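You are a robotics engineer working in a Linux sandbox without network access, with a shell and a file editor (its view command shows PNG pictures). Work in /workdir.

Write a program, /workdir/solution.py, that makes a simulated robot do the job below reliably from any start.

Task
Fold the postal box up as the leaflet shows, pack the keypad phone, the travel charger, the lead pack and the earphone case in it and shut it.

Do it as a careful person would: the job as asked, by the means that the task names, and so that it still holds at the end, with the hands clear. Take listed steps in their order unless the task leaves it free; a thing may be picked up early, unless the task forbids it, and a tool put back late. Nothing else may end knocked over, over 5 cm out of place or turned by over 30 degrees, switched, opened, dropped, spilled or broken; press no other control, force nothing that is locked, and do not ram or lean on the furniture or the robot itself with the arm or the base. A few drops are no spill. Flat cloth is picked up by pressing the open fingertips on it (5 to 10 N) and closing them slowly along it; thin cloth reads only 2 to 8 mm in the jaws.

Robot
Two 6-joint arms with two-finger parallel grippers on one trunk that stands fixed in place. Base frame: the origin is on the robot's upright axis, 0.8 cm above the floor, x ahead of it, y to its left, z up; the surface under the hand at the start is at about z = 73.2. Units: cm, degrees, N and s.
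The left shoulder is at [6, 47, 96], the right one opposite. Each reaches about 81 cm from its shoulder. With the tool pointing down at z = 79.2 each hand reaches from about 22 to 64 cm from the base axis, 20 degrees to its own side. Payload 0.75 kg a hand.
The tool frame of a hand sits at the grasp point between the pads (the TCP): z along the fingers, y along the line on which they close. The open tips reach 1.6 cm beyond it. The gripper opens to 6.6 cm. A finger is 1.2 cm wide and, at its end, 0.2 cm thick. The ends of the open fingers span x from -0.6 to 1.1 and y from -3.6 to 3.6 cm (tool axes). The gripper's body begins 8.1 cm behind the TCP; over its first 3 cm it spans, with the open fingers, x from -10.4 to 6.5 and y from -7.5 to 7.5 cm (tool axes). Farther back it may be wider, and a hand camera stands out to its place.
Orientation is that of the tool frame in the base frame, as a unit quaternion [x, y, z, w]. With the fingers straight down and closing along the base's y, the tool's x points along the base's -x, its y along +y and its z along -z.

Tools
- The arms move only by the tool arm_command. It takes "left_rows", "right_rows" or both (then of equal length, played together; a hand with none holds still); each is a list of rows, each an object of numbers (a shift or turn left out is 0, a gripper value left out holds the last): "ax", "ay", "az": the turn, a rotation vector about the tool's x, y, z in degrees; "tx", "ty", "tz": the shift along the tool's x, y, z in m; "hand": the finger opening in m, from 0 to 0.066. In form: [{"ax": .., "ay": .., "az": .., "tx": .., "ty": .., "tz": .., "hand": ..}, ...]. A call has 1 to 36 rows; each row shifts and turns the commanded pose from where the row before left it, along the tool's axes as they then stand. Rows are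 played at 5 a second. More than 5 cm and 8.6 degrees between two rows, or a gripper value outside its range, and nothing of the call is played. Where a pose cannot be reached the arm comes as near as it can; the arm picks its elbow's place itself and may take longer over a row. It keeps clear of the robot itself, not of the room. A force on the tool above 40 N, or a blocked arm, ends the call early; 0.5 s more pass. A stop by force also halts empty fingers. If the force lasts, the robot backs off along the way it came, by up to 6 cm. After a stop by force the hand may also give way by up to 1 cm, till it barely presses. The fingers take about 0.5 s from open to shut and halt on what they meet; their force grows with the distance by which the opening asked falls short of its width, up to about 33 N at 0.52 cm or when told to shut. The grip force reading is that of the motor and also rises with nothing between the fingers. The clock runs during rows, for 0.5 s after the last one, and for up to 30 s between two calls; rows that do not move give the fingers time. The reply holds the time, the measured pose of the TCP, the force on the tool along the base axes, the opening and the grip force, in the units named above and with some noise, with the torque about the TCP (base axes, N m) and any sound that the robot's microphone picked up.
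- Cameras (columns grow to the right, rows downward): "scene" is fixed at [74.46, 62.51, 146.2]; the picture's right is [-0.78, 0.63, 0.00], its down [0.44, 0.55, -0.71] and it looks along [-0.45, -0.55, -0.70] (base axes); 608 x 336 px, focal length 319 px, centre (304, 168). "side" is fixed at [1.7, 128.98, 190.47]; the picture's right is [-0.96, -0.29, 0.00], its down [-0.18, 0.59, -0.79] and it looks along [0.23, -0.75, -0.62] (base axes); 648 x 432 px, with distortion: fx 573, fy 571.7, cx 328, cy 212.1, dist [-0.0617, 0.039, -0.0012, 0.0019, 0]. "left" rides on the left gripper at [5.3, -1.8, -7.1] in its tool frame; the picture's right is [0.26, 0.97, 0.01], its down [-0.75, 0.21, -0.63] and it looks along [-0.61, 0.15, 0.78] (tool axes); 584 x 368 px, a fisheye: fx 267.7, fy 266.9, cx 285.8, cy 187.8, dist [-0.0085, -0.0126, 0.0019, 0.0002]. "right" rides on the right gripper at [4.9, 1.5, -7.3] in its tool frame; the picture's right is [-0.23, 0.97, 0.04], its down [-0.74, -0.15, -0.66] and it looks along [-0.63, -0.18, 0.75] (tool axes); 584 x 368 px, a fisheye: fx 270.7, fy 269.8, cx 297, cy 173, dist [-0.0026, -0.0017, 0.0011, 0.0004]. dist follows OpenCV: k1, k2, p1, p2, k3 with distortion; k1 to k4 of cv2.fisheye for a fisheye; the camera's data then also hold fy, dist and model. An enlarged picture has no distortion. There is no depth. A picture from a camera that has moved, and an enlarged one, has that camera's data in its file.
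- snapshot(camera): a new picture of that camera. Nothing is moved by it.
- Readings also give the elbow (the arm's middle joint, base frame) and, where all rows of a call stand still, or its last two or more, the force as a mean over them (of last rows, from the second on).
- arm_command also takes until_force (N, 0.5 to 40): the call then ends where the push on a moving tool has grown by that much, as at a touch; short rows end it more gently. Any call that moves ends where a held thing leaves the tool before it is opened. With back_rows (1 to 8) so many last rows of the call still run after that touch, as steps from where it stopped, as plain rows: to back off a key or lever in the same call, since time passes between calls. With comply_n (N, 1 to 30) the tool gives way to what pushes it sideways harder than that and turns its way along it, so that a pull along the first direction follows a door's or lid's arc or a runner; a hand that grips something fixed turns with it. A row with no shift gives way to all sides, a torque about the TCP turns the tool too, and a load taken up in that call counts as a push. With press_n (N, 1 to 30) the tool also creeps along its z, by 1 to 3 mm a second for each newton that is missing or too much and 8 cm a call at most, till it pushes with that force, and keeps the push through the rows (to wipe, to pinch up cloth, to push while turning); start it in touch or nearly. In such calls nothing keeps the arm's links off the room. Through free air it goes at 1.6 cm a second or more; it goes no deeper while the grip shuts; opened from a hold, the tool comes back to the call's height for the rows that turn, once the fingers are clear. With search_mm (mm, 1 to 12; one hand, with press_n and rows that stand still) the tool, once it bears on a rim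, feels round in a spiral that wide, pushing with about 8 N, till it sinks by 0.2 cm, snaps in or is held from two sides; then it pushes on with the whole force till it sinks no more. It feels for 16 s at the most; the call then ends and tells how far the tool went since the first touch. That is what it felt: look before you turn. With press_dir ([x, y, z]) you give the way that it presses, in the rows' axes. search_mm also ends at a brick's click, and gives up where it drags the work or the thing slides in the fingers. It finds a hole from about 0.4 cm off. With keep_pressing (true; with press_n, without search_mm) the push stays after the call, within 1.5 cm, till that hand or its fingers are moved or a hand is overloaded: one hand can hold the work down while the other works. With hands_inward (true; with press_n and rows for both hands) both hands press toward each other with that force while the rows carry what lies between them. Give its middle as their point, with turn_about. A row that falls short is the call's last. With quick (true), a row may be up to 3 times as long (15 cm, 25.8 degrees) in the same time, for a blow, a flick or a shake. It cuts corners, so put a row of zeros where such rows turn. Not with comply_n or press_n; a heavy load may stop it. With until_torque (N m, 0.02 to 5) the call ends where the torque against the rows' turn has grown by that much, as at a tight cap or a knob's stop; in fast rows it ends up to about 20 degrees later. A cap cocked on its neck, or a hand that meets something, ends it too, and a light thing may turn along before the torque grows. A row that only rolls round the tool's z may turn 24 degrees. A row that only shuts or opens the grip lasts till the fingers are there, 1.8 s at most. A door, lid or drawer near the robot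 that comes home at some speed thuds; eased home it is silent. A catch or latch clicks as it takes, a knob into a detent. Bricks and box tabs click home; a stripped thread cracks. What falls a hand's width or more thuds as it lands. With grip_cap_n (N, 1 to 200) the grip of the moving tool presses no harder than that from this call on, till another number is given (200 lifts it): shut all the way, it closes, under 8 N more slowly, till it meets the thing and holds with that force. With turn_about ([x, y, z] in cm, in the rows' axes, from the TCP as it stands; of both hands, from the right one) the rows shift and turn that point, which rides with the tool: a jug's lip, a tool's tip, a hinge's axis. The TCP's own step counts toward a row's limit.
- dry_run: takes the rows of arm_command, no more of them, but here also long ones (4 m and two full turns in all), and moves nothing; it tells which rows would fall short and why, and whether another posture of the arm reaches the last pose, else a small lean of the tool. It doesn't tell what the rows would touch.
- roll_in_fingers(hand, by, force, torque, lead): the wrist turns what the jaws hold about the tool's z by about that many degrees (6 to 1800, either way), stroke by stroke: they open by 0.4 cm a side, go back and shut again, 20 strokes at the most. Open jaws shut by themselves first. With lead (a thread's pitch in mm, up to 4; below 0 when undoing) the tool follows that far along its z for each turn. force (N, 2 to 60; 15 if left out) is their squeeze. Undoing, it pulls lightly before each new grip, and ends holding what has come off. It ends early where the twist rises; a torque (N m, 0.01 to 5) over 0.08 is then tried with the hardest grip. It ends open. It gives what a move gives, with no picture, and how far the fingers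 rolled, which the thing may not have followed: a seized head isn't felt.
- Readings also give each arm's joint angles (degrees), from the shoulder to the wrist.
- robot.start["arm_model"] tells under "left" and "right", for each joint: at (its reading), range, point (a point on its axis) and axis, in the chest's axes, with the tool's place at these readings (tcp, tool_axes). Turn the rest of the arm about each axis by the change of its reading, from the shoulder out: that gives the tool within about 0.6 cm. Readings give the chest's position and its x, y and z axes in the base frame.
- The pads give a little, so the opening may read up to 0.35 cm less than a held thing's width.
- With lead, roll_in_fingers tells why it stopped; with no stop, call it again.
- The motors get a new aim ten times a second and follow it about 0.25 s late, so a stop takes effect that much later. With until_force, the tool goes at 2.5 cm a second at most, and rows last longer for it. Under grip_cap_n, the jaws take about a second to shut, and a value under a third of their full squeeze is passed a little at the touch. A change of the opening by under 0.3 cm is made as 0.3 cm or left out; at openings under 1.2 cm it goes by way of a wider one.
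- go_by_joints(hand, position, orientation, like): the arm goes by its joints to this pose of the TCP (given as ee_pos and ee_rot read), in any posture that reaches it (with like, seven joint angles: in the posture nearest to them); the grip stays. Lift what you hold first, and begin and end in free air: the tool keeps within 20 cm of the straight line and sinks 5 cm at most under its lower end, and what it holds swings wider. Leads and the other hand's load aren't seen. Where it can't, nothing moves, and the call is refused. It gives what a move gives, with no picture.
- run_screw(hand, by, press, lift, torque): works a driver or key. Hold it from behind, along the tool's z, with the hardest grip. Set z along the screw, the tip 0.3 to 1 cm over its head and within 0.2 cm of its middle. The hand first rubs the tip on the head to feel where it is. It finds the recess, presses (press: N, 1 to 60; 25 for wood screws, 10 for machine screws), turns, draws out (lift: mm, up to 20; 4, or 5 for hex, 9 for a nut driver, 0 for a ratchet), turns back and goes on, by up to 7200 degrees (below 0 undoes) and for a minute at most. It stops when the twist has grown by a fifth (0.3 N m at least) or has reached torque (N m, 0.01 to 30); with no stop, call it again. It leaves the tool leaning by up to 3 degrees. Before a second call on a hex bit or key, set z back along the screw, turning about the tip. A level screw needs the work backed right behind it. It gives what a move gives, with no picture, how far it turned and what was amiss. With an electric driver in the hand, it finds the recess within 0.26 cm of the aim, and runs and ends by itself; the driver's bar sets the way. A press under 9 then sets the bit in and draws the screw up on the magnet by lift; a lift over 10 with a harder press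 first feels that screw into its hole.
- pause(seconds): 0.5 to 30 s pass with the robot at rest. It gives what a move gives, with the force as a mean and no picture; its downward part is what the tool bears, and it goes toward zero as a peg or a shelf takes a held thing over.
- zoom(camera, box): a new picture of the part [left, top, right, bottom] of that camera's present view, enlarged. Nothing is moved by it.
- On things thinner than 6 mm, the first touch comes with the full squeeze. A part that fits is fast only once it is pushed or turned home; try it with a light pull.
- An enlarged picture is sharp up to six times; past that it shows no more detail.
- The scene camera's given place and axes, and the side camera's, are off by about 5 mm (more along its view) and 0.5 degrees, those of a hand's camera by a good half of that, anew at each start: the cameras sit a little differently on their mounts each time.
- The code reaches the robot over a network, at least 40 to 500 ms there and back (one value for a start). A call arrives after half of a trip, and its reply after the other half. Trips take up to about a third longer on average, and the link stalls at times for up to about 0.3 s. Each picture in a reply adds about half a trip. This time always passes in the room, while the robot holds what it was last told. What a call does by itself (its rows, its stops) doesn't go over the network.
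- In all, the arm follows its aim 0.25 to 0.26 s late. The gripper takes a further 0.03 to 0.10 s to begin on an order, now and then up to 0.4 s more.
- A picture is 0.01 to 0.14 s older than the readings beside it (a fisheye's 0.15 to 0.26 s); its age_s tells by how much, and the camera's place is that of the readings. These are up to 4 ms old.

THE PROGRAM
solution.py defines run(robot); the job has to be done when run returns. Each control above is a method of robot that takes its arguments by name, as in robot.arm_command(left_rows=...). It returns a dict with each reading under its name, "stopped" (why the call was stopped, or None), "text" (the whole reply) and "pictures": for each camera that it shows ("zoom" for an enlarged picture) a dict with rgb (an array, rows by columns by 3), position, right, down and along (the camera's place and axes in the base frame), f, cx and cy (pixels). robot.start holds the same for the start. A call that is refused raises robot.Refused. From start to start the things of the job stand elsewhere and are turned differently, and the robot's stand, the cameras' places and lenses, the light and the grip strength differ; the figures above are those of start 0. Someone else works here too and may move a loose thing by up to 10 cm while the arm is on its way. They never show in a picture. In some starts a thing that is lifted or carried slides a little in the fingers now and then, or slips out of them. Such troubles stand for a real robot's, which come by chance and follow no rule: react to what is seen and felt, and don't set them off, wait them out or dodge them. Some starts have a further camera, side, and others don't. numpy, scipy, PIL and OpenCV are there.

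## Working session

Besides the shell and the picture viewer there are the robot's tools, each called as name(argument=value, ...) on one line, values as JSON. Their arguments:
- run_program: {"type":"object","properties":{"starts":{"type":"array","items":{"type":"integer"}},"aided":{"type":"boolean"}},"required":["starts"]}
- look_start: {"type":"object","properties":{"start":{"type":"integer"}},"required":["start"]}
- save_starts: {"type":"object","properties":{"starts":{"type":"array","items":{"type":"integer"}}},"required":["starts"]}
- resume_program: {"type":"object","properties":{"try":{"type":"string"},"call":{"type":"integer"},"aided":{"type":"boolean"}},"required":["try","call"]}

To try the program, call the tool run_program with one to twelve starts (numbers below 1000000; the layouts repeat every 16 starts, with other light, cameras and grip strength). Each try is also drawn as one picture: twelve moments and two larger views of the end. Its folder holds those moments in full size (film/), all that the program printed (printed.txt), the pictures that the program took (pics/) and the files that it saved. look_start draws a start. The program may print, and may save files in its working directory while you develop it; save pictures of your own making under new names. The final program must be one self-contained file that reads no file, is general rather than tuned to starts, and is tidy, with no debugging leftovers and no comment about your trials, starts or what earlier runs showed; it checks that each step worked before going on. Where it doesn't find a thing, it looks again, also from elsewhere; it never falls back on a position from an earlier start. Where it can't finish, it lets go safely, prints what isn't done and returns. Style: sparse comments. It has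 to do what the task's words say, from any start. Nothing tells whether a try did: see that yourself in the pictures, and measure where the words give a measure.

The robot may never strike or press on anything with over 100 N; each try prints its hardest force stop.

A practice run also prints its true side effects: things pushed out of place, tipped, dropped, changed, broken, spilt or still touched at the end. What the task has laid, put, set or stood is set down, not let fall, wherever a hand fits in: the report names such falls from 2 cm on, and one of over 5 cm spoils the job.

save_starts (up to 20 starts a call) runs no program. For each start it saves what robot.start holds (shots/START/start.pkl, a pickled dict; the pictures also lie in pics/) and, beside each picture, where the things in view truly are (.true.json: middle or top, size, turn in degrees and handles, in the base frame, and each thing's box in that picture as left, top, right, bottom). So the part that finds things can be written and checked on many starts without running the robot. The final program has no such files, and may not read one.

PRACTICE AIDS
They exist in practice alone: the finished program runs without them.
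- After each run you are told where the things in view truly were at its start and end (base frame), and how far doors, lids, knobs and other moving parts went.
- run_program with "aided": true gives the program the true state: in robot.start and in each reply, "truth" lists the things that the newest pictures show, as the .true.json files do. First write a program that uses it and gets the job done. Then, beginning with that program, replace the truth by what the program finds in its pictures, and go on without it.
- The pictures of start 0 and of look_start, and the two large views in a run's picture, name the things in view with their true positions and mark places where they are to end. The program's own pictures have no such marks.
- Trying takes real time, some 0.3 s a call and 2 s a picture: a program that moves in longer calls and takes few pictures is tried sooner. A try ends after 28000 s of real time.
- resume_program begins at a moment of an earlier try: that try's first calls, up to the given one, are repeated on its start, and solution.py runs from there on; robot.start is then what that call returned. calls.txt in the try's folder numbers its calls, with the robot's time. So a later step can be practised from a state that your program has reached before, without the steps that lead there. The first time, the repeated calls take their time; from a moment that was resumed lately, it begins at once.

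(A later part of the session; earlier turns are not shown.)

run_program(starts=[132,130,137,129,131,133,135,136,138,143], aided=true)

```text
start 132: the program ran to its end; ended at 2704 s after 1473 calls; force stops 2, the hardest at 40 N; side effects: none; picture: runs/093_start132/film.png
truly, at the start (base frame, cm): postal box middle [31.4, -5.3, 74.6], turned 155.0 degrees; keypad phone middle [34.4, 35.5, 75.2], turned 55.0 degrees; postal box inside top [31.3, -5.4, 74.7], turned 155.0 degrees; travel charger middle [45.7, -45.8, 75.5], turned 134.0 degrees; lead pack middle [48.8, -36.0, 75.5], turned 154.0 degrees; earphone case middle [48.8, 23.0, 75.5], turned -8.0 degrees; postal box left back ear middle [39.0, -21.0, 74.6], turned to 0.0 degrees (shut 90.0, open 0.0); postal box wall top middle [37.2, 7.4, 74.6], turned to -0.0 degrees (shut 90.0, open 0.0); postal box front wall middle [36.1, 4.8, 74.6], turned to -0.0 degrees (shut 90.0, open 0.0); postal box inner wall middle [38.4, 9.8, 74.6], turned to -0.0 degrees (shut 90.0, open 0.0); postal box left lid wing middle [33.5, -30.6, 74.6], turned to 0.0 degrees (shut 90.0, open 0.0); postal box right front ear middle [23.8, 10.7, 74.6], turned to -0.0 degrees (shut 90.0, open 0.0); postal box left side middle [43.7, -11.0, 74.6], turned to 0.0 degrees (shut 90.0, open 0.0); postal box right side middle [19.0, 0.5, 74.6], turned to 0.0 degrees (shut 90.0, open 0.0); postal box left front ear middle [48.5, -0.8, 74.6], turned to -0.0 degrees (shut 90.0, open 0.0); postal box back wall middle [26.7, -15.3, 74.6], turned to -0.0 degrees (shut 90.0, open 0.0)
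truly, at the end (base frame, cm): postal box wall top middle [31.2, 22.4, 79.5], turned to 90.9 degrees (shut 90.0, open 0.0); postal box front wall middle [31.0, 22.7, 77.0], turned to 89.4 degrees (shut 90.0, open 0.0); postal box inner wall middle [31.4, 22.1, 77.0], turned to 88.2 degrees (shut 90.0, open 0.0); postal box lid flap middle [31.7, 21.8, 77.1], turned to 86.1 degrees (shut 90.0, open 0.0); postal box left side middle [45.1, 21.6, 77.0], turned to 89.4 degrees (shut 90.0, open 0.0); postal box left lid wing middle [44.9, 20.9, 77.4], turned to 91.6 degrees (shut 90.0, open 0.0); postal box lid middle [36.2, 14.9, 79.3], turned to 93.6 degrees (shut 90.0, open 0.0); postal box right lid wing middle [27.0, 9.2, 77.4], turned to 87.9 degrees (shut 90.0, open 0.0); postal box right side middle [26.4, 9.3, 77.0], turned to 89.8 degrees (shut 90.0, open 0.0); postal box back wall middle [40.6, 8.1, 77.0], turned to 87.6 degrees (shut 90.0, open 0.0); postal box right back ear middle [33.3, 3.9, 77.0], turned to 89.4 degrees (shut 90.0, open 0.0); label carton middle [66.5, 41.8, 76.6], turned -129.0 degrees
truly, parts that move: postal box left back ear turns from 90 (shut) to 0 (open) degrees: 0 at the start, -78.9 to 167.7 on the way, 89.4 at the end; postal box wall top turns from 90 (shut) to 0 (open) degrees: -0 at the start, -0 to 98 on the way, 90.9 at the end; postal box front wall turns from 90 (shut) to 0 (open) degrees: -0 at the start, -0 to 91 on the way, 89.4 at the end; postal box inner wall turns from 90 (shut) to 0 (open) degrees: -0 at the start, -0 to 112.3 on the way, 88.2 at the end; postal box left lid wing turns from 90 (shut) to 0 (open) degrees: 0 at the start, 0 to 167.3 on the way, 91.6 at the end; postal box right front ear turns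 from 90 (shut) to 0 (open) degrees: -0 at the start, -62.8 to 170.2 on the way, 89.6 at the end; postal box left side turns from 90 (shut) to 0 (open) degrees: 0 at the start, 0 to 161.2 on the way, 89.4 at the end; postal box right side turns from 90 (shut) to 0 (open) degrees: 0 at the start, 0 to 158.6 on the way, 89.8 at the end

start 130: the program ran to its end; ended at 1635 s after 992 calls; force stops 0; side effects: none; picture: runs/093_start130/film.png
truly, at the start (base frame, cm): postal box middle [38.7, -1.3, 74.0], turned 140.0 degrees; keypad phone middle [38.5, 40.2, 74.7], turned -29.0 degrees; postal box inside top [38.6, -1.5, 74.1], turned 140.0 degrees; travel charger middle [25.7, 26.3, 74.9], turned -51.0 degrees; lead pack middle [52.4, -27.7, 74.8], turned -64.0 degrees; earphone case middle [60.1, -41.7, 74.9], turned 87.0 degrees; postal box left back ear middle [42.0, -18.6, 74.0], turned to 0.0 degrees (shut 90.0, open 0.0); postal box back wall middle [31.5, -9.8, 74.0], turned to -0.0 degrees (shut 90.0, open 0.0); postal box left lid wing middle [34.1, -26.3, 74.0], turned to 0.0 degrees (shut 90.0, open 0.0); postal box left side middle [49.1, -10.1, 74.0], turned to 0.0 degrees (shut 90.0, open 0.0); postal box lid middle [24.7, -18.0, 74.0], turned to -0.0 degrees (shut 90.0, open 0.0); postal box lid flap middle [18.2, -25.7, 74.0], turned to 0.0 degrees (shut 90.0, open 0.0); postal box left front ear middle [56.3, -1.5, 74.0], turned to -0.0 degrees (shut 90.0, open 0.0); postal box right back ear middle [21.2, -1.1, 74.0], turned to 0.0 degrees (shut 90.0, open 0.0); postal box right side middle [28.3, 7.4, 74.0], turned to 0.0 degrees (shut 90.0, open 0.0); postal box front wall middle [45.9, 7.2, 74.0], turned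 to -0.0 degrees (shut 90.0, open 0.0)
truly, at the end (base frame, cm): postal box middle [42.0, 8.0, 74.0], turned 121.0 degrees; keypad phone middle [38.5, 40.2, 74.7], turned -29.0 degrees; postal box inside top [41.8, 7.9, 74.1], turned 121.0 degrees; travel charger middle [25.7, 26.3, 74.9], turned -51.0 degrees; lead pack middle [52.4, -27.7, 74.8], turned -64.0 degrees; earphone case middle [60.1, -41.7, 74.9], turned 87.0 degrees; postal box right front ear middle [44.2, 24.6, 76.4], turned to -40.4 degrees (shut 90.0, open 0.0); postal box right side middle [36.2, 17.5, 76.5], turned to 89.7 degrees (shut 90.0, open 0.0); postal box right back ear middle [26.4, 13.7, 76.4], turned to -40.6 degrees (shut 90.0, open 0.0); postal box left lid wing middle [29.7, -14.2, 74.0], turned to 0.1 degrees (shut 90.0, open 0.0); postal box left back ear middle [39.6, -9.4, 74.0], turned to 0.1 degrees (shut 90.0, open 0.0); postal box front wall middle [51.5, 13.8, 74.0], turned to 0.1 degrees (shut 90.0, open 0.0); postal box wall top middle [53.9, 15.2, 74.0], turned to 0.0 degrees (shut 90.0, open 0.0); postal box inner wall middle [56.2, 16.7, 74.0], turned to 0.0 degrees (shut 90.0, open 0.0); postal box lid flap middle [14.7, -8.6, 74.0], turned to -0.0 degrees (shut 90.0, open 0.0); postal box right lid wing middle [16.6, 7.3, 74.0], turned to 0.1 degrees (shut 90.0, open 0.0)
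truly, parts that move: postal box left back ear turns from 90 (shut) to 0 (open) degrees: 0 at the start, 0 to 0.1 on the way, 0.1 at the end; postal box back wall turns from 90 (shut) to 0 (open) degrees: -0 at the start, -0.7 to 0.1 on the way, -0.1 at the end; postal box left lid wing turns from 90 (shut) to 0 (open) degrees: 0 at the start, 0 to 0.1 on the way, 0.1 at the end; postal box left side turns from 90 (shut) to 0 (open) degrees: 0 at the start, 0 to 0.1 on the way, 0 at the end; postal box lid turns from 90 (shut) to 0 (open) degrees: -0 at the start, -0 to 0.2 on the way, 0.1 at the end; postal box lid flap turns from 90 (shut) to 0 (open) degrees: 0 at the start, 0 to 0 on the way, -0 at the end; postal box left front ear turns from 90 (shut) to 0 (open) degrees: -0 at the start, -0 to 0.2 on the way, 0.2 at the end; postal box right back ear turns from 90 (shut) to 0 (open) degrees: 0 at the start, -78.9 to 0 on the way, -40.6 at the end

start 137: the program ran to its end; ended at 2521 s after 1241 calls; force stops 4, the hardest at 56 N; side effects: post box is still touched; picture: runs/093_start137/film.png
truly, at the start (base frame, cm): postal box middle [32.4, 2.6, 74.9], turned -164.0 degrees; keypad phone middle [37.2, -42.5, 75.6], turned -108.0 degrees; postal box inside top [32.5, 2.4, 75.1], turned -164.0 degrees; travel charger middle [55.5, -36.1, 75.8], turned 128.0 degrees; lead pack middle [26.9, 40.3, 75.9], turned -109.0 degrees; earphone case middle [42.4, 24.5, 75.8], turned 56.0 degrees; postal box lid middle [38.5, -18.3, 74.9], turned to 0.0 degrees (shut 90.0, open 0.0); postal box back wall middle [35.5, -8.1, 74.9], turned to -0.0 degrees (shut 90.0, open 0.0); postal box front wall middle [29.3, 13.2, 74.9],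 turned to -0.0 degrees (shut 90.0, open 0.0); postal box wall top middle [28.6, 15.9, 74.9], turned to -0.0 degrees (shut 90.0, open 0.0); postal box inner wall middle [27.8, 18.6, 74.9], turned to -0.0 degrees (shut 90.0, open 0.0); postal box left front ear middle [42.4, 17.1, 74.9], turned to -0.0 degrees (shut 90.0, open 0.0); postal box left lid wing middle [50.7, -15.1, 74.9], turned to 0.0 degrees (shut 90.0, open 0.0); postal box lid flap middle [41.3, -28.1, 74.9], turned to 0.0 degrees (shut 90.0, open 0.0); postal box right lid wing middle [26.5, -22.1, 74.9], turned to 0.0 degrees (shut 90.0, open 0.0); postal box left side middle [45.5, 6.3, 74.9], turned to 0.0 degrees (shut 90.0, open 0.0)
truly, at the end (base frame, cm): postal box middle [19.3, 21.7, 82.3], turned -154.0 degrees; keypad phone middle [37.4, -54.1, 75.6], turned -112.0 degrees; postal box inside top [19.4, 21.5, 82.4], turned -154.0 degrees; travel charger middle [63.5, -49.7, 75.8], turned -178.0 degrees; lead pack middle [26.9, 40.3, 75.9], turned -109.0 degrees; earphone case middle [31.6, 31.0, 75.8], turned -130.0 degrees; postal box left front ear middle [24.3, 32.5, 82.0], turned to 89.6 degrees (shut 90.0, open 0.0); postal box wall top middle [19.2, 29.4, 88.1], turned to 91.3 degrees (shut 90.0, open 0.0); postal box front wall middle [17.8, 29.7, 86.1], turned to 89.4 degrees (shut 90.0, open 0.0); postal box inner wall middle [18.1, 29.0, 86.0], turned to 87.8 degrees (shut 90.0, open 0.0); postal box left side middle [29.3, 26.0, 78.8], turned to 89.6 degrees (shut 90.0, open 0.0); postal box left back ear middle [29.9, 17.0, 78.4], turned to 84.7 degrees (shut 90.0, open 0.0); postal box right side middle [11.9, 17.4, 89.9], turned to 89.3 degrees (shut 90.0, open 0.0); postal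 box back wall middle [23.5, 11.7, 81.1], turned to 32.2 degrees (shut 90.0, open 0.0); postal box right back ear middle [16.9, 10.5, 86.8], turned to 84.2 degrees (shut 90.0, open 0.0); postal box left lid wing middle [38.4, 8.0, 80.2], turned to 92.2 degrees (shut 90.0, open 0.0)
truly, parts that move: postal box lid turns from 90 (shut) to 0 (open) degrees: 0 at the start, -1.9 to 13.1 on the way, -1.7 at the end; postal box back wall turns from 90 (shut) to 0 (open) degrees: -0 at the start, -0.3 to 91.5 on the way, 32.2 at the end; postal box front wall turns from 90 (shut) to 0 (open) degrees: -0 at the start, -0 to 90.9 on the way, 89.4 at the end; postal box wall top turns from 90 (shut) to 0 (open) degrees: -0 at the start, -0.1 to 98.3 on the way, 91.3 at the end; postal box inner wall turns from 90 (shut) to 0 (open) degrees: -0 at the start, -0 to 111.3 on the way, 87.8 at the end; postal box left front ear turns from 90 (shut) to 0 (open) degrees: -0 at the start, -78.9 to 165 on the way, 89.6 at the end; postal box left lid wing turns from 90 (shut) to 0 (open) degrees: 0 at the start, 0 to 172 on the way, 92.2 at the end; postal box lid flap turns from 90 (shut) to 0 (open) degrees: 0 at the start, -0.1 to 128.3 on the way, 65.4 at the end

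start 129: the program ran to its end; ended at 1893 s after 997 calls; force stops 1, the hardest at 45 N; side effects: none; picture: runs/093_start129/film.png
truly, at the start (base frame, cm): postal box middle [44.1, -1.0, 75.1], turned -172.0 degrees; keypad phone middle [52.5, -42.3, 75.7], turned -91.0 degrees; postal box inside top [44.2, -1.2, 75.2], turned -172.0 degrees; travel charger middle [38.2, 28.1, 76.0], turned 116.0 degrees; lead pack middle [28.1, 26.5, 75.9], turned -83.0 degrees; earphone case middle [67.6, -35.5, 75.9], turned -66.0 degrees; postal box right lid wing middle [34.6, -24.5, 75.1], turned to 0.0 degrees (shut 90.0, open 0.0); postal box right back ear middle [32.2, -13.8, 75.1], turned to 0.0 degrees (shut 90.0, open 0.0); postal box lid middle [47.1, -22.5, 75.1], turned to 0.0 degrees (shut 90.0, open 0.0); postal box back wall middle [45.6, -12.0, 75.1], turned to -0.0 degrees (shut 90.0, open 0.0); postal box right front ear middle [29.2, 8.3, 75.1], turned to -0.0 degrees (shut 90.0, open 0.0); postal box lid flap middle [48.4, -32.6, 75.1], turned to 0.0 degrees (shut 90.0, open 0.0); postal box right side middle [30.7, -2.8, 75.1], turned to 0.0 degrees (shut 90.0, open 0.0); postal box wall top middle [42.3, 12.8, 75.1], turned to -0.0 degrees (shut 90.0, open 0.0); postal box inner wall middle [41.9, 15.5, 75.1], turned to -0.0 degrees (shut 90.0, open 0.0); postal box front wall middle [42.7, 10.0, 75.1], turned to -0.0 degrees (shut 90.0, open 0.0)
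truly, at the end (base frame, cm): postal box middle [44.9, 0.9, 75.1], turned 167.0 degrees; keypad phone middle [47.4, -4.0, 76.0], turned 77.0 degrees; postal box inside top [44.8, 0.8, 75.2], turned 167.0 degrees; travel charger middle [40.9, 5.3, 76.3], turned -103.0 degrees; lead pack middle [49.4, 2.7, 76.2], turned 77.0 degrees; earphone case middle [38.3, -1.2, 76.2], turned -12.0 degrees; postal box wall top middle [46.7, 9.1, 80.1], turned to 80.7 degrees (shut 90.0, open 0.0); postal box front wall middle [46.8, 9.4, 77.6], turned to 89.5 degrees (shut 90.0, open 0.0); postal box back wall middle [42.9, -7.6, 77.6], turned to 88.1 degrees (shut 90.0, open 0.0); postal box inner wall middle [46.6, 8.7, 77.7], turned to 98.4 degrees (shut 90.0, open 0.0); postal box right back ear middle [34.8, -5.3, 77.6], turned to 89.5 degrees (shut 90.0, open 0.0); postal box lid flap middle [46.5, 8.3, 77.3], turned to 85.6 degrees (shut 90.0, open 0.0); postal box right side middle [34.0, 3.4, 77.6], turned to 89.6 degrees (shut 90.0, open 0.0); postal box right lid wing middle [34.3, 2.9, 77.7], turned to 89.0 degrees (shut 90.0, open 0.0); postal box left back ear middle [51.1, -9.0, 77.5], turned to 89.5 degrees (shut 90.0, open 0.0); postal box lid middle [44.7, 0.3, 79.7], turned to 94.2 degrees (shut 90.0, open 0.0)
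truly, parts that move: postal box right lid wing turns from 90 (shut) to 0 (open) degrees: 0 at the start, 0 to 169 on the way, 89 at the end; postal box right back ear turns from 90 (shut) to 0 (open) degrees: 0 at the start, -78.3 to 168.1 on the way, 89.5 at the end; postal box lid turns from 90 (shut) to 0 (open) degrees: 0 at the start, -0.4 to 94.2 on the way, 94.2 at the end; postal box back wall turns from 90 (shut) to 0 (open) degrees: -0 at the start, -0.8 to 90.5 on the way, 88.1 at the end; postal box right front ear turns from 90 (shut) to 0 (open) degrees: -0 at the start, -78.3 to 168.9 on the way, 89.6 at the end; postal box lid flap turns from 90 (shut) to 0 (open) degrees: 0 at the start, 0 to 127.4 on the way, 85.6 at the end; postal box right side turns from 90 (shut) to 0 (open) degrees: 0 at the start, 0 to 160.9 on the way, 89.6 at the end; postal box wall top turns from 90 (shut) to 0 (open) degrees: -0 at the start, -1.7 to 97.9 on the way, 80.7 at the end

start 131: the program ran to its end; ended at 2061 s after 1147 calls; force stops 0; side effects: none; picture: runs/093_start131/film.png
truly, at the start (base frame, cm): postal box middle [38.6, 10.2, 75.1], turned -179.0 degrees; keypad phone middle [59.2, 43.2, 75.8], turned -23.0 degrees; postal box inside top [38.6, 10.0, 75.2], turned -179.0 degrees; travel charger middle [59.5, -24.5, 76.0], turned -156.0 degrees; lead pack middle [44.8, 36.4, 75.9], turned 133.0 degrees; earphone case middle [61.3, -39.0, 75.9], turned 76.0 degrees; postal box inner wall middle [38.4, 26.9, 75.1], turned to -0.0 degrees (shut 90.0, open 0.0); postal box wall top middle [38.5, 24.1, 75.1], turned to -0.0 degrees (shut 90.0, open 0.0); postal box front wall middle [38.5, 21.3, 75.1], turned to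 -0.0 degrees (shut 90.0, open 0.0); postal box left front ear middle [52.1, 21.6, 75.1], turned to -0.0 degrees (shut 90.0, open 0.0); postal box lid middle [38.9, -11.5, 75.1], turned to 0.0 degrees (shut 90.0, open 0.0); postal box right lid wing middle [26.3, -12.0, 75.1], turned to 0.0 degrees (shut 90.0, open 0.0); postal box back wall middle [38.8, -0.9, 75.1], turned to -0.0 degrees (shut 90.0, open 0.0); postal box right back ear middle [25.2, -1.0, 75.1], turned to 0.0 degrees (shut 90.0, open 0.0); postal box lid flap middle [39.0, -21.7, 75.1], turned to 0.0 degrees (shut 90.0, open 0.0); postal box left side middle [52.2, 10.4, 75.1], turned to 0.0 degrees (shut 90.0, open 0.0)
truly, at the end (base frame, cm): postal box middle [36.3, 9.1, 75.1], turned -155.0 degrees; keypad phone middle [41.5, 6.8, 76.1], turned -65.0 degrees; postal box inside top [36.4, 9.0, 75.2], turned -155.0 degrees; travel charger middle [30.4, 9.0, 76.3], turned 116.0 degrees; lead pack middle [39.8, 13.2, 76.2], turned -64.0 degrees; earphone case middle [32.5, 2.8, 76.2], turned -153.0 degrees; postal box wall top middle [32.7, 16.7, 80.0], turned to 89.4 degrees (shut 90.0, open 0.0); postal box left front ear middle [40.2, 20.2, 77.5], turned to 89.6 degrees (shut 90.0, open 0.0); postal box front wall middle [32.6, 17.0, 77.5], turned to 89.4 degrees (shut 90.0, open 0.0); postal box inner wall middle [32.9, 16.3, 77.6], turned to 89.8 degrees (shut 90.0, open 0.0); postal box right front ear middle [25.3, 13.2, 77.5], turned to 89.6 degrees (shut 90.0, open 0.0); postal box left side middle [46.4, 13.9, 77.5], turned to 90.1 degrees (shut 90.0, open 0.0); postal box lid middle [36.6, 8.5, 79.6], turned to 94.8 degrees (shut 90.0, open 0.0); postal box left lid wing middle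 [46.2, 13.3, 77.7], turned to 90.1 degrees (shut 90.0, open 0.0); postal box right side middle [26.2, 4.4, 77.5], turned to 89.7 degrees (shut 90.0, open 0.0); postal box right lid wing middle [26.8, 4.1, 77.7], turned to 88.5 degrees (shut 90.0, open 0.0)
truly, parts that move: postal box inner wall turns from 90 (shut) to 0 (open) degrees: -0 at the start, -0 to 106.6 on the way, 89.8 at the end; postal box wall top turns from 90 (shut) to 0 (open) degrees: -0 at the start, -0 to 98.3 on the way, 89.4 at the end; postal box front wall turns from 90 (shut) to 0 (open) degrees: -0 at the start, -0 to 90.8 on the way, 89.4 at the end; postal box left front ear turns from 90 (shut) to 0 (open) degrees: -0 at the start, -78.9 to 166.7 on the way, 89.6 at the end; postal box lid turns from 90 (shut) to 0 (open) degrees: 0 at the start, -0.4 to 95 on the way, 94.8 at the end; postal box right lid wing turns from 90 (shut) to 0 (open) degrees: 0 at the start, 0 to 168.4 on the way, 88.5 at the end; postal box back wall turns from 90 (shut) to 0 (open) degrees: -0 at the start, -0.4 to 90.6 on the way, 87.6 at the end; postal box right back ear turns from 90 (shut) to 0 (open) degrees: 0 at the start, -78.8 to 169 on the way, 89.6 at the end

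start 133: the program ran to its end; ended at 2546 s after 1472 calls; force stops 0; side effects: none; picture: runs/093_start133/film.png
truly, at the start (base frame, cm): postal box middle [49.4, -2.6, 74.7], turned 180.0 degrees; keypad phone middle [35.5, 27.1, 75.3], turned 24.0 degrees; postal box inside top [49.4, -2.7, 74.8], turned 180.0 degrees; travel charger middle [37.9, -43.6, 75.6], turned -73.0 degrees; lead pack middle [49.2, 28.9, 75.6], turned 150.0 degrees; earphone case middle [64.8, -39.0, 75.6], turned -144.0 degrees; postal box right back ear middle [35.8, -13.5, 74.7], turned to 0.0 degrees (shut 90.0, open 0.0); postal box right lid wing middle [36.7, -24.5, 74.7], turned to 0.0 degrees (shut 90.0, open 0.0); postal box right front ear middle [35.9, 8.8, 74.7], turned to -0.0 degrees (shut 90.0, open 0.0); postal box right side middle [35.8, -2.4, 74.7], turned to 0.0 degrees (shut 90.0, open 0.0); postal box back wall middle [49.4, -13.7, 74.7], turned to -0.0 degrees (shut 90.0, open 0.0); postal box lid middle [49.3, -24.3, 74.7], turned to 0.0 degrees (shut 90.0, open 0.0); postal box front wall middle [49.5, 8.6, 74.7], turned to -0.0 degrees (shut 90.0, open 0.0); postal box wall top middle [49.6, 11.4, 74.7], turned to -0.0 degrees (shut 90.0, open 0.0); postal box inner wall middle [49.6, 14.1, 74.7], turned to -0.0 degrees (shut 90.0, open 0.0); postal box lid flap middle [49.2, -34.4, 74.7], turned to 0.0 degrees (shut 90.0, open 0.0)
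truly, at the end (base frame, cm): postal box middle [41.5, 3.4, 74.7], turned -166.0 degrees; keypad phone middle [46.3, 0.8, 75.6], turned 107.0 degrees; postal box inside top [41.5, 3.3, 74.8], turned -166.0 degrees; travel charger middle [35.3, 5.1, 75.9], turned 104.0 degrees; lead pack middle [44.7, 7.4, 75.9], turned -74.0 degrees; earphone case middle [36.4, -1.6, 75.9], turned 13.0 degrees; postal box wall top middle [39.4, 11.5, 79.6], turned to 79.3 degrees (shut 90.0, open 0.0); postal box front wall middle [39.4, 11.9, 77.1], turned to 89.5 degrees (shut 90.0, open 0.0); postal box inner wall middle [39.5, 11.2, 77.3], turned to 99.7 degrees (shut 90.0, open 0.0); postal box right front ear middle [31.4, 9.5, 77.2], turned to 89.6 degrees (shut 90.0, open 0.0); postal box lid flap middle [39.6, 10.8, 76.9], turned to 86.9 degrees (shut 90.0, open 0.0); postal box left front ear middle [47.4, 13.5, 77.1], turned to 89.6 degrees (shut 90.0, open 0.0); postal box right back ear middle [35.3, -6.6, 77.2], turned to 91.1 degrees (shut 90.0, open 0.0); postal box back wall middle [43.6, -5.0, 77.1], turned to 89.1 degrees (shut 90.0, open 0.0); postal box lid middle [41.6, 2.9, 79.3], turned to 93.2 degrees (shut 90.0, open 0.0); postal box right side middle [30.6, 0.7, 77.1], turned to 89.5 degrees (shut 90.0, open 0.0)
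truly, parts that move: postal box right back ear turns from 90 (shut) to 0 (open) degrees: 0 at the start, -78.9 to 169.8 on the way, 91.1 at the end; postal box right lid wing turns from 90 (shut) to 0 (open) degrees: 0 at the start, 0 to 166.4 on the way, 87.9 at the end; postal box right front ear turns from 90 (shut) to 0 (open) degrees: -0 at the start, -78.9 to 170.3 on the way, 89.6 at the end; postal box right side turns from 90 (shut) to 0 (open) degrees: 0 at the start, 0 to 161.4 on the way, 89.5 at the end; postal box back wall turns from 90 (shut) to 0 (open) degrees: -0 at the start, -0.1 to 90.6 on the way, 89.1 at the end; postal box lid turns from 90 (shut) to 0 (open) degrees: 0 at the start, -0.3 to 93.2 on the way, 93.2 at the end; postal box front wall turns from 90 (shut) to 0 (open) degrees: -0 at the start, -0 to 91 on the way, 89.5 at the end; postal box wall top turns from 90 (shut) to 0 (open) degrees: -0 at the start, -0 to 98.2 on the way, 79.3 at the end

start 135: the program ran to its end; ended at 2062 s after 1376 calls; force stops 0; side effects: none; picture: runs/093_start135/film.png
truly, at the start (base frame, cm): postal box middle [40.8, -4.4, 74.8], turned 177.0 degrees; keypad phone middle [38.4, 22.9, 75.4], turned -122.0 degrees; postal box inside top [40.8, -4.5, 74.9], turned 177.0 degrees; travel charger middle [61.0, 7.6, 75.7], turned 135.0 degrees; lead pack middle [32.9, -45.4, 75.6], turned -12.0 degrees; earphone case middle [49.0, -43.4, 75.6], turned 149.0 degrees; postal box front wall middle [41.4, 6.8, 74.8], turned to -0.0 degrees (shut 90.0, open 0.0); postal box right front ear middle [27.9, 7.7, 74.8], turned to -0.0 degrees (shut 90.0, open 0.0); postal box wall top middle [41.6, 9.5, 74.8], turned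 to -0.0 degrees (shut 90.0, open 0.0); postal box inner wall middle [41.7, 12.3, 74.8], turned to -0.0 degrees (shut 90.0, open 0.0); postal box right side middle [27.2, -3.6, 74.8], turned to 0.0 degrees (shut 90.0, open 0.0); postal box lid middle [39.5, -26.0, 74.8], turned to 0.0 degrees (shut 90.0, open 0.0); postal box back wall middle [40.1, -15.5, 74.8], turned to -0.0 degrees (shut 90.0, open 0.0); postal box right lid wing middle [26.9, -25.6, 74.8], turned to 0.0 degrees (shut 90.0, open 0.0); postal box right back ear middle [26.6, -14.6, 74.8], turned to 0.0 degrees (shut 90.0, open 0.0); postal box lid flap middle [39.0, -36.2, 74.8], turned to 0.0 degrees (shut 90.0, open 0.0)
truly, at the end (base frame, cm): postal box middle [45.9, -1.1, 74.8], turned -34.0 degrees; keypad phone middle [45.4, 4.8, 75.7], turned -124.0 degrees; postal box inside top [46.0, -0.9, 74.9], turned -34.0 degrees; travel charger middle [61.7, 7.0, 75.7], turned 137.0 degrees; lead pack middle [41.2, -1.3, 75.9], turned -125.0 degrees; earphone case middle [53.0, -1.4, 75.9], turned 146.0 degrees; postal box left lid wing middle [47.1, 20.2, 84.0], turned to 86.4 degrees (shut 90.0, open 0.0); postal box wall top middle [41.2, -8.0, 79.7], turned to 80.8 degrees (shut 90.0, open 0.0); postal box lid flap middle [60.0, 19.9, 89.3], turned to 64.0 degrees (shut 90.0, open 0.0); postal box left back ear middle [43.5, 10.5, 77.2], turned to 90.7 degrees (shut 90.0, open 0.0); postal box front wall middle [41.1, -8.3, 77.2], turned to 89.5 degrees (shut 90.0, open 0.0); postal box inner wall middle [41.4, -7.7, 77.4], turned to 98.2 degrees (shut 90.0, open 0.0); postal box lid middle [56.6, 14.9, 82.3], turned to 7.5 degrees (shut 90.0, open 0.0); postal box left side middle [36.6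, 5.1, 77.2], turned to 89.7 degrees (shut 90.0, open 0.0); postal box back wall middle [51.9, 7.9, 76.0], turned to 30.6 degrees (shut 90.0, open 0.0); postal box right side middle [55.1, -7.3, 77.2], turned to 90.1 degrees (shut 90.0, open 0.0)
truly, parts that move: postal box front wall turns from 90 (shut) to 0 (open) degrees: -0 at the start, -0 to 90.8 on the way, 89.5 at the end; postal box right front ear turns from 90 (shut) to 0 (open) degrees: -0 at the start, -76.4 to 166.4 on the way, 89.6 at the end; postal box wall top turns from 90 (shut) to 0 (open) degrees: -0 at the start, -0.3 to 98.3 on the way, 80.8 at the end; postal box inner wall turns from 90 (shut) to 0 (open) degrees: -0 at the start, -0.4 to 111.4 on the way, 98.2 at the end; postal box right side turns from 90 (shut) to 0 (open) degrees: 0 at the start, 0 to 160.4 on the way, 90.1 at the end; postal box lid turns from 90 (shut) to 0 (open) degrees: 0 at the start, -0.4 to 29.5 on the way, 7.5 at the end; postal box back wall turns from 90 (shut) to 0 (open) degrees: -0 at the start, -0.6 to 90.5 on the way, 30.6 at the end; postal box right lid wing turns from 90 (shut) to 0 (open) degrees: 0 at the start, 0 to 168.5 on the way, 86.9 at the end

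start 136: the program ran to its end; ended at 1935 s after 1133 calls; force stops 1, the hardest at 43 N; side effects: none; picture: runs/093_start136/film.png
truly, at the start (base frame, cm): postal box middle [45.3, -1.3, 74.0], turned 169.0 degrees; keypad phone middle [45.4, 33.3, 74.7], turned -114.0 degrees; postal box inside top [45.3, -1.5, 74.1], turned 169.0 degrees; travel charger middle [44.2, -48.2, 75.0], turned 9.0 degrees; lead pack middle [31.8, -44.2, 74.9], turned -13.0 degrees; earphone case middle [62.4, 26.5, 74.9], turned 24.0 degrees; postal box lid middle [41.2, -22.6, 74.0], turned to 0.0 degrees (shut 90.0, open 0.0); postal box back wall middle [43.2, -12.2, 74.0], turned to -0.0 degrees (shut 90.0, open 0.0); postal box right lid wing middle [28.7, -20.5, 74.0], turned to 0.0 degrees (shut 90.0, open 0.0); postal box right back ear middle [29.9, -9.6, 74.0], turned to 0.0 degrees (shut 90.0, open 0.0); postal box right front ear middle [34.1, 12.3, 74.0], turned to -0.0 degrees (shut 90.0, open 0.0); postal box lid flap middle [39.2, -32.6, 74.0], turned to 0.0 degrees (shut 90.0, open 0.0); postal box right side middle [31.9, 1.3, 74.0], turned to 0.0 degrees (shut 90.0, open 0.0); postal box left lid wing middle [53.5, -25.4, 74.0], turned to 0.0 degrees (shut 90.0, open 0.0); postal box left back ear middle [56.6, -14.8, 74.0], turned to 0.0 degrees (shut 90.0, open 0.0); postal box front wall middle [47.4, 9.6, 74.0], turned to -0.0 degrees (shut 90.0, open 0.0)
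truly, at the end (base frame, cm): postal box middle [44.2, -7.4, 74.0], turned 176.0 degrees; keypad phone middle [47.8, -11.9, 75.0], turned 87.0 degrees; travel charger middle [39.0, -3.9, 75.3], turned 87.0 degrees; lead pack middle [48.8, -5.0, 75.2], turned 87.0 degrees; earphone case middle [38.1, -10.9, 75.2], turned 177.0 degrees; postal box right back ear middle [35.3, -15.1, 76.4], turned to 90.7 degrees (shut 90.0, open 0.0); postal box back wall middle [43.7, -16.1, 76.4], turned to 87.6 degrees (shut 90.0, open 0.0); postal box right lid wing middle [33.5, -7.1, 76.8], turned to 88.7 degrees (shut 90.0, open 0.0); postal box lid middle [44.2, -8.0, 78.7], turned to 93.4 degrees (shut 90.0, open 0.0); postal box right side middle [33.1, -6.7, 76.4], turned to 89.6 degrees (shut 90.0, open 0.0); postal box right front ear middle [36.5, 1.5, 76.4], turned to 89.6 degrees (shut 90.0, open 0.0); postal box left lid wing middle [54.8, -8.4, 76.8], turned to 91.8 degrees (shut 90.0, open 0.0); postal box wall top middle [44.8, 1.0, 78.9], turned to 81.0 degrees (shut 90.0, open 0.0); postal box left side middle [55.4, -8.0, 76.4], turned to 90.1 degrees (shut 90.0, open 0.0); postal box front wall middle [44.8, 1.3, 76.4], turned to 89.5 degrees (shut 90.0, open 0.0); postal box inner wall middle [44.7, 0.6, 76.6], turned to 98.0 degrees (shut 90.0, open 0.0)
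truly, parts that move: postal box lid turns from 90 (shut) to 0 (open) degrees: 0 at the start, -0.3 to 93.4 on the way, 93.4 at the end; postal box back wall turns from 90 (shut) to 0 (open) degrees: -0 at the start, -1 to 90.6 on the way, 87.6 at the end; postal box right lid wing turns from 90 (shut) to 0 (open) degrees: 0 at the start, 0 to 169.5 on the way, 88.7 at the end; postal box right back ear turns from 90 (shut) to 0 (open) degrees: 0 at the start, -78.1 to 171.7 on the way, 90.7 at the end; postal box right front ear turns from 90 (shut) to 0 (open) degrees: -0 at the start, -78.2 to 172 on the way, 89.6 at the end; postal box lid flap turns from 90 (shut) to 0 (open) degrees: 0 at the start, 0 to 126.4 on the way, 86.3 at the end; postal box right side turns from 90 (shut) to 0 (open) degrees: 0 at the start, 0 to 160.9 on the way, 89.6 at the end; postal box left lid wing turns from 90 (shut) to 0 (open) degrees: 0 at the start, 0 to 169.8 on the way, 91.8 at the end

start 138: the program ran to its end; ended at 2073 s after 1105 calls; force stops 1, the hardest at 40 N; side effects: none; picture: runs/093_start138/film.png
truly, at the start (base frame, cm): postal box middle [41.3, 9.3, 73.8], turned -175.0 degrees; keypad phone middle [30.0, 34.4, 74.4], turned 60.0 degrees; postal box inside top [41.3, 9.1, 73.9], turned -175.0 degrees; travel charger middle [53.8, -35.7, 74.7], turned 140.0 degrees; lead pack middle [40.4, -37.0, 74.7], turned 15.0 degrees; earphone case middle [43.9, 41.1, 74.7], turned -177.0 degrees; postal box right lid wing middle [30.5, -13.7, 73.8], turned to 0.0 degrees (shut 90.0, open 0.0); postal box right back ear middle [28.6, -2.9, 73.8], turned to 0.0 degrees (shut 90.0, open 0.0); postal box lid middle [43.0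, -12.4, 73.8], turned to 0.0 degrees (shut 90.0, open 0.0); postal box back wall middle [42.2, -1.8, 73.8], turned to -0.0 degrees (shut 90.0, open 0.0); postal box front wall middle [40.4, 20.4, 73.8], turned to -0.0 degrees (shut 90.0, open 0.0); postal box wall top middle [40.1, 23.1, 73.8], turned to -0.0 degrees (shut 90.0, open 0.0); postal box inner wall middle [39.9, 25.9, 73.8], turned to -0.0 degrees (shut 90.0, open 0.0); postal box right front ear middle [26.8, 19.4, 73.8], turned to -0.0 degrees (shut 90.0, open 0.0); postal box lid flap middle [43.9, -22.5, 73.8], turned to 0.0 degrees (shut 90.0, open 0.0); postal box right side middle [27.7, 8.2, 73.8], turned to 0.0 degrees (shut 90.0, open 0.0)
truly, at the end (base frame, cm): postal box middle [40.2, -3.0, 73.8], turned -141.0 degrees; keypad phone middle [46.1, -4.0, 74.7], turned -51.0 degrees; travel charger middle [34.1, -3.9, 75.0], turned 129.0 degrees; lead pack middle [41.5, 1.4, 75.0], turned 129.0 degrees; earphone case middle [38.0, -9.9, 75.0], turned 40.0 degrees; postal box right back ear middle [38.9, -14.8, 76.2], turned to 89.5 degrees (shut 90.0, open 0.0); postal box right lid wing middle [32.2, -10.0, 76.4], turned to 92.0 degrees (shut 90.0, open 0.0); postal box right side middle [31.5, -10.0, 76.2], turned to 89.9 degrees (shut 90.0, open 0.0); postal box back wall middle [45.7, -9.8, 76.2], turned to 87.8 degrees (shut 90.0, open 0.0); postal box wall top middle [34.9, 3.5, 78.7], turned to 80.1 degrees (shut 90.0, open 0.0); postal box front wall middle [34.7, 3.8, 76.2], turned to 89.5 degrees (shut 90.0, open 0.0); postal box inner wall middle [35.2, 3.2, 76.4], turned to 98.9 degrees (shut 90.0, open 0.0); postal box lid middle [40.6, -3.5, 78.3], turned to 94.5 degrees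 (shut 90.0, open 0.0); postal box lid flap middle [35.5, 2.9, 76.0], turned to 85.3 degrees (shut 90.0, open 0.0); postal box left side middle [48.9, 4.0, 76.2], turned to 89.6 degrees (shut 90.0, open 0.0); postal box left lid wing middle [48.7, 3.3, 76.4], turned to 94.1 degrees (shut 90.0, open 0.0)
truly, parts that move: postal box right lid wing turns from 90 (shut) to 0 (open) degrees: 0 at the start, 0 to 166.9 on the way, 92 at the end; postal box right back ear turns from 90 (shut) to 0 (open) degrees: 0 at the start, -77.5 to 170.9 on the way, 89.5 at the end; postal box lid turns from 90 (shut) to 0 (open) degrees: 0 at the start, -0.3 to 94.5 on the way, 94.5 at the end; postal box back wall turns from 90 (shut) to 0 (open) degrees: -0 at the start, -0.3 to 91.3 on the way, 87.8 at the end; postal box front wall turns from 90 (shut) to 0 (open) degrees: -0 at the start, -0 to 90.9 on the way, 89.5 at the end; postal box wall top turns from 90 (shut) to 0 (open) degrees: -0 at the start, -0 to 97.6 on the way, 80.1 at the end; postal box inner wall turns from 90 (shut) to 0 (open) degrees: -0 at the start, -1.5 to 111.4 on the way, 98.9 at the end; postal box right front ear turns from 90 (shut) to 0 (open) degrees: -0 at the start, -77.5 to 168.5 on the way, 89.6 at the end

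start 143: the program ran to its end; ended at 1824 s after 1042 calls; force stops 0; side effects: none; picture: runs/093_start143/film.png
truly, at the start (base frame, cm): postal box middle [41.8, 1.7, 73.6], turned -175.0 degrees; keypad phone middle [50.8, -39.0, 74.3], turned 10.0 degrees; postal box inside top [41.8, 1.6, 73.8], turned -175.0 degrees; travel charger middle [63.0, -38.6, 74.5], turned -13.0 degrees; lead pack middle [32.0, 31.7, 74.4], turned 36.0 degrees; earphone case middle [43.0, 35.3, 74.5], turned 10.0 degrees; postal box right lid wing middle [31.1, -21.3, 73.6], turned to 0.0 degrees (shut 90.0, open 0.0); postal box lid middle [43.7, -19.9, 73.6], turned to 0.0 degrees (shut 90.0, open 0.0); postal box right front ear middle [27.2, 11.8, 73.6], turned to -0.0 degrees (shut 90.0, open 0.0); postal box wall top middle [40.6, 15.6, 73.6], turned to -0.0 degrees (shut 90.0, open 0.0); postal box inner wall middle [40.3, 18.3, 73.6], turned to -0.0 degrees (shut 90.0, open 0.0); postal box front wall middle [40.8, 12.8, 73.6], turned to -0.0 degrees (shut 90.0, open 0.0); postal box lid flap middle [44.6, -30.0, 73.6], turned to 0.0 degrees (shut 90.0, open 0.0); postal box right back ear middle [29.2, -10.5, 73.6], turned to 0.0 degrees (shut 90.0, open 0.0); postal box back wall middle [42.7, -9.3, 73.6], turned to -0.0 degrees (shut 90.0, open 0.0); postal box right side middle [28.2, 0.6, 73.6], turned to 0.0 degrees (shut 90.0, open 0.0)
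truly, at the end (base frame, cm): postal box middle [41.8, 2.4, 73.6], turned -178.0 degrees; keypad phone middle [45.9, -2.1, 74.6], turned 91.0 degrees; travel charger middle [36.5, 5.5, 74.8], turned -88.0 degrees; lead pack middle [46.1, 5.5, 74.7], turned -88.0 degrees; earphone case middle [36.2, -1.5, 74.8], turned -178.0 degrees; postal box wall top middle [41.6, 10.7, 78.6], turned to 79.4 degrees (shut 90.0, open 0.0); postal box right front ear middle [33.3, 10.5, 76.1], turned to 89.6 degrees (shut 90.0, open 0.0); postal box front wall middle [41.6, 11.1, 76.1], turned to 89.5 degrees (shut 90.0, open 0.0); postal box inner wall middle [41.6, 10.4, 76.3], turned to 99.6 degrees (shut 90.0, open 0.0); postal box lid flap middle [41.6, 9.9, 75.9], turned to 85.1 degrees (shut 90.0, open 0.0); postal box back wall middle [42.1, -6.4, 76.1], turned to 87.6 degrees (shut 90.0, open 0.0); postal box right side middle [30.7, 2.0, 76.1], turned to 89.6 degrees (shut 90.0, open 0.0); postal box right lid wing middle [31.3, 1.6, 76.3], turned to 95.6 degrees (shut 90.0, open 0.0); postal box lid middle [41.9, 1.7, 78.2], turned to 94.7 degrees (shut 90.0, open 0.0); postal box left back ear middle [50.4, -5.7, 76.0], turned to 89.5 degrees (shut 90.0, open 0.0); postal box left side middle [52.9, 2.7, 76.1], turned to 91.4 degrees (shut 90.0, open 0.0)
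truly, parts that move: postal box right lid wing turns from 90 (shut) to 0 (open) degrees: 0 at the start, 0 to 168.9 on the way, 95.6 at the end; postal box lid turns from 90 (shut) to 0 (open) degrees: 0 at the start, -0.3 to 94.7 on the way, 94.7 at the end; postal box right front ear turns from 90 (shut) to 0 (open) degrees: -0 at the start, -78.9 to 172 on the way, 89.6 at the end; postal box wall top turns from 90 (shut) to 0 (open) degrees: -0 at the start, -0 to 98.7 on the way, 79.4 at the end; postal box inner wall turns from 90 (shut) to 0 (open) degrees: -0 at the start, -0 to 111.2 on the way, 99.6 at the end; postal box front wall turns from 90 (shut) to 0 (open) degrees: -0 at the start, -0 to 91 on the way, 89.5 at the end; postal box lid flap turns from 90 (shut) to 0 (open) degrees: 0 at the start, 0 to 123.4 on the way, 85.1 at the end; postal box right back ear turns from 90 (shut) to 0 (open) degrees: 0 at the start, -78.9 to 172 on the way, 89.5 at the end
```

```bash
cd /workdir; wc -l src/*.py; cat mk.sh; cat /tmp/m.py /tmp/mix.py; ls runs | tail -15
```

```text
   205 src/a_base.py
    53 src/b_kin.py
   123 src/c_box.py
    28 src/c_item.py
   132 src/d_arm.py
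   185 src/e_rig.py
   113 src/f_sight.py
   286 src/g_moves.py
    71 src/h_plan.py
   125 src/h_watch.py
   201 src/h_x_survey.py
   171 src/h_y_handle.py
   260 src/i_fold.py
   109 src/j_job.py
    21 src/x_dev.py
    81 src/x_job.py
  2164 total
cd /workdir; cat src/[a-w]_*.py src/x_{dev,job}.py $@ > solution.py
def main(robot):
    global Job
    Job=Dev;_run(robot)
def main(robot):
    global Job
    if int(robot.start['left_ee_pos'][0]*100)%2: robot.start={**robot.start,'pictures':{k:v for k,v in robot.start['pictures'].items() if k!='side'}}
    print('cameras',list(robot.start['pictures']))
    Job=Dev;_run(robot)
089_start116
089_start118
090_start118
091_start118
092_start118
093_start129
093_start130
093_start131
093_start132
093_start133
093_start135
093_start136
093_start137
093_start138
093_start143
```

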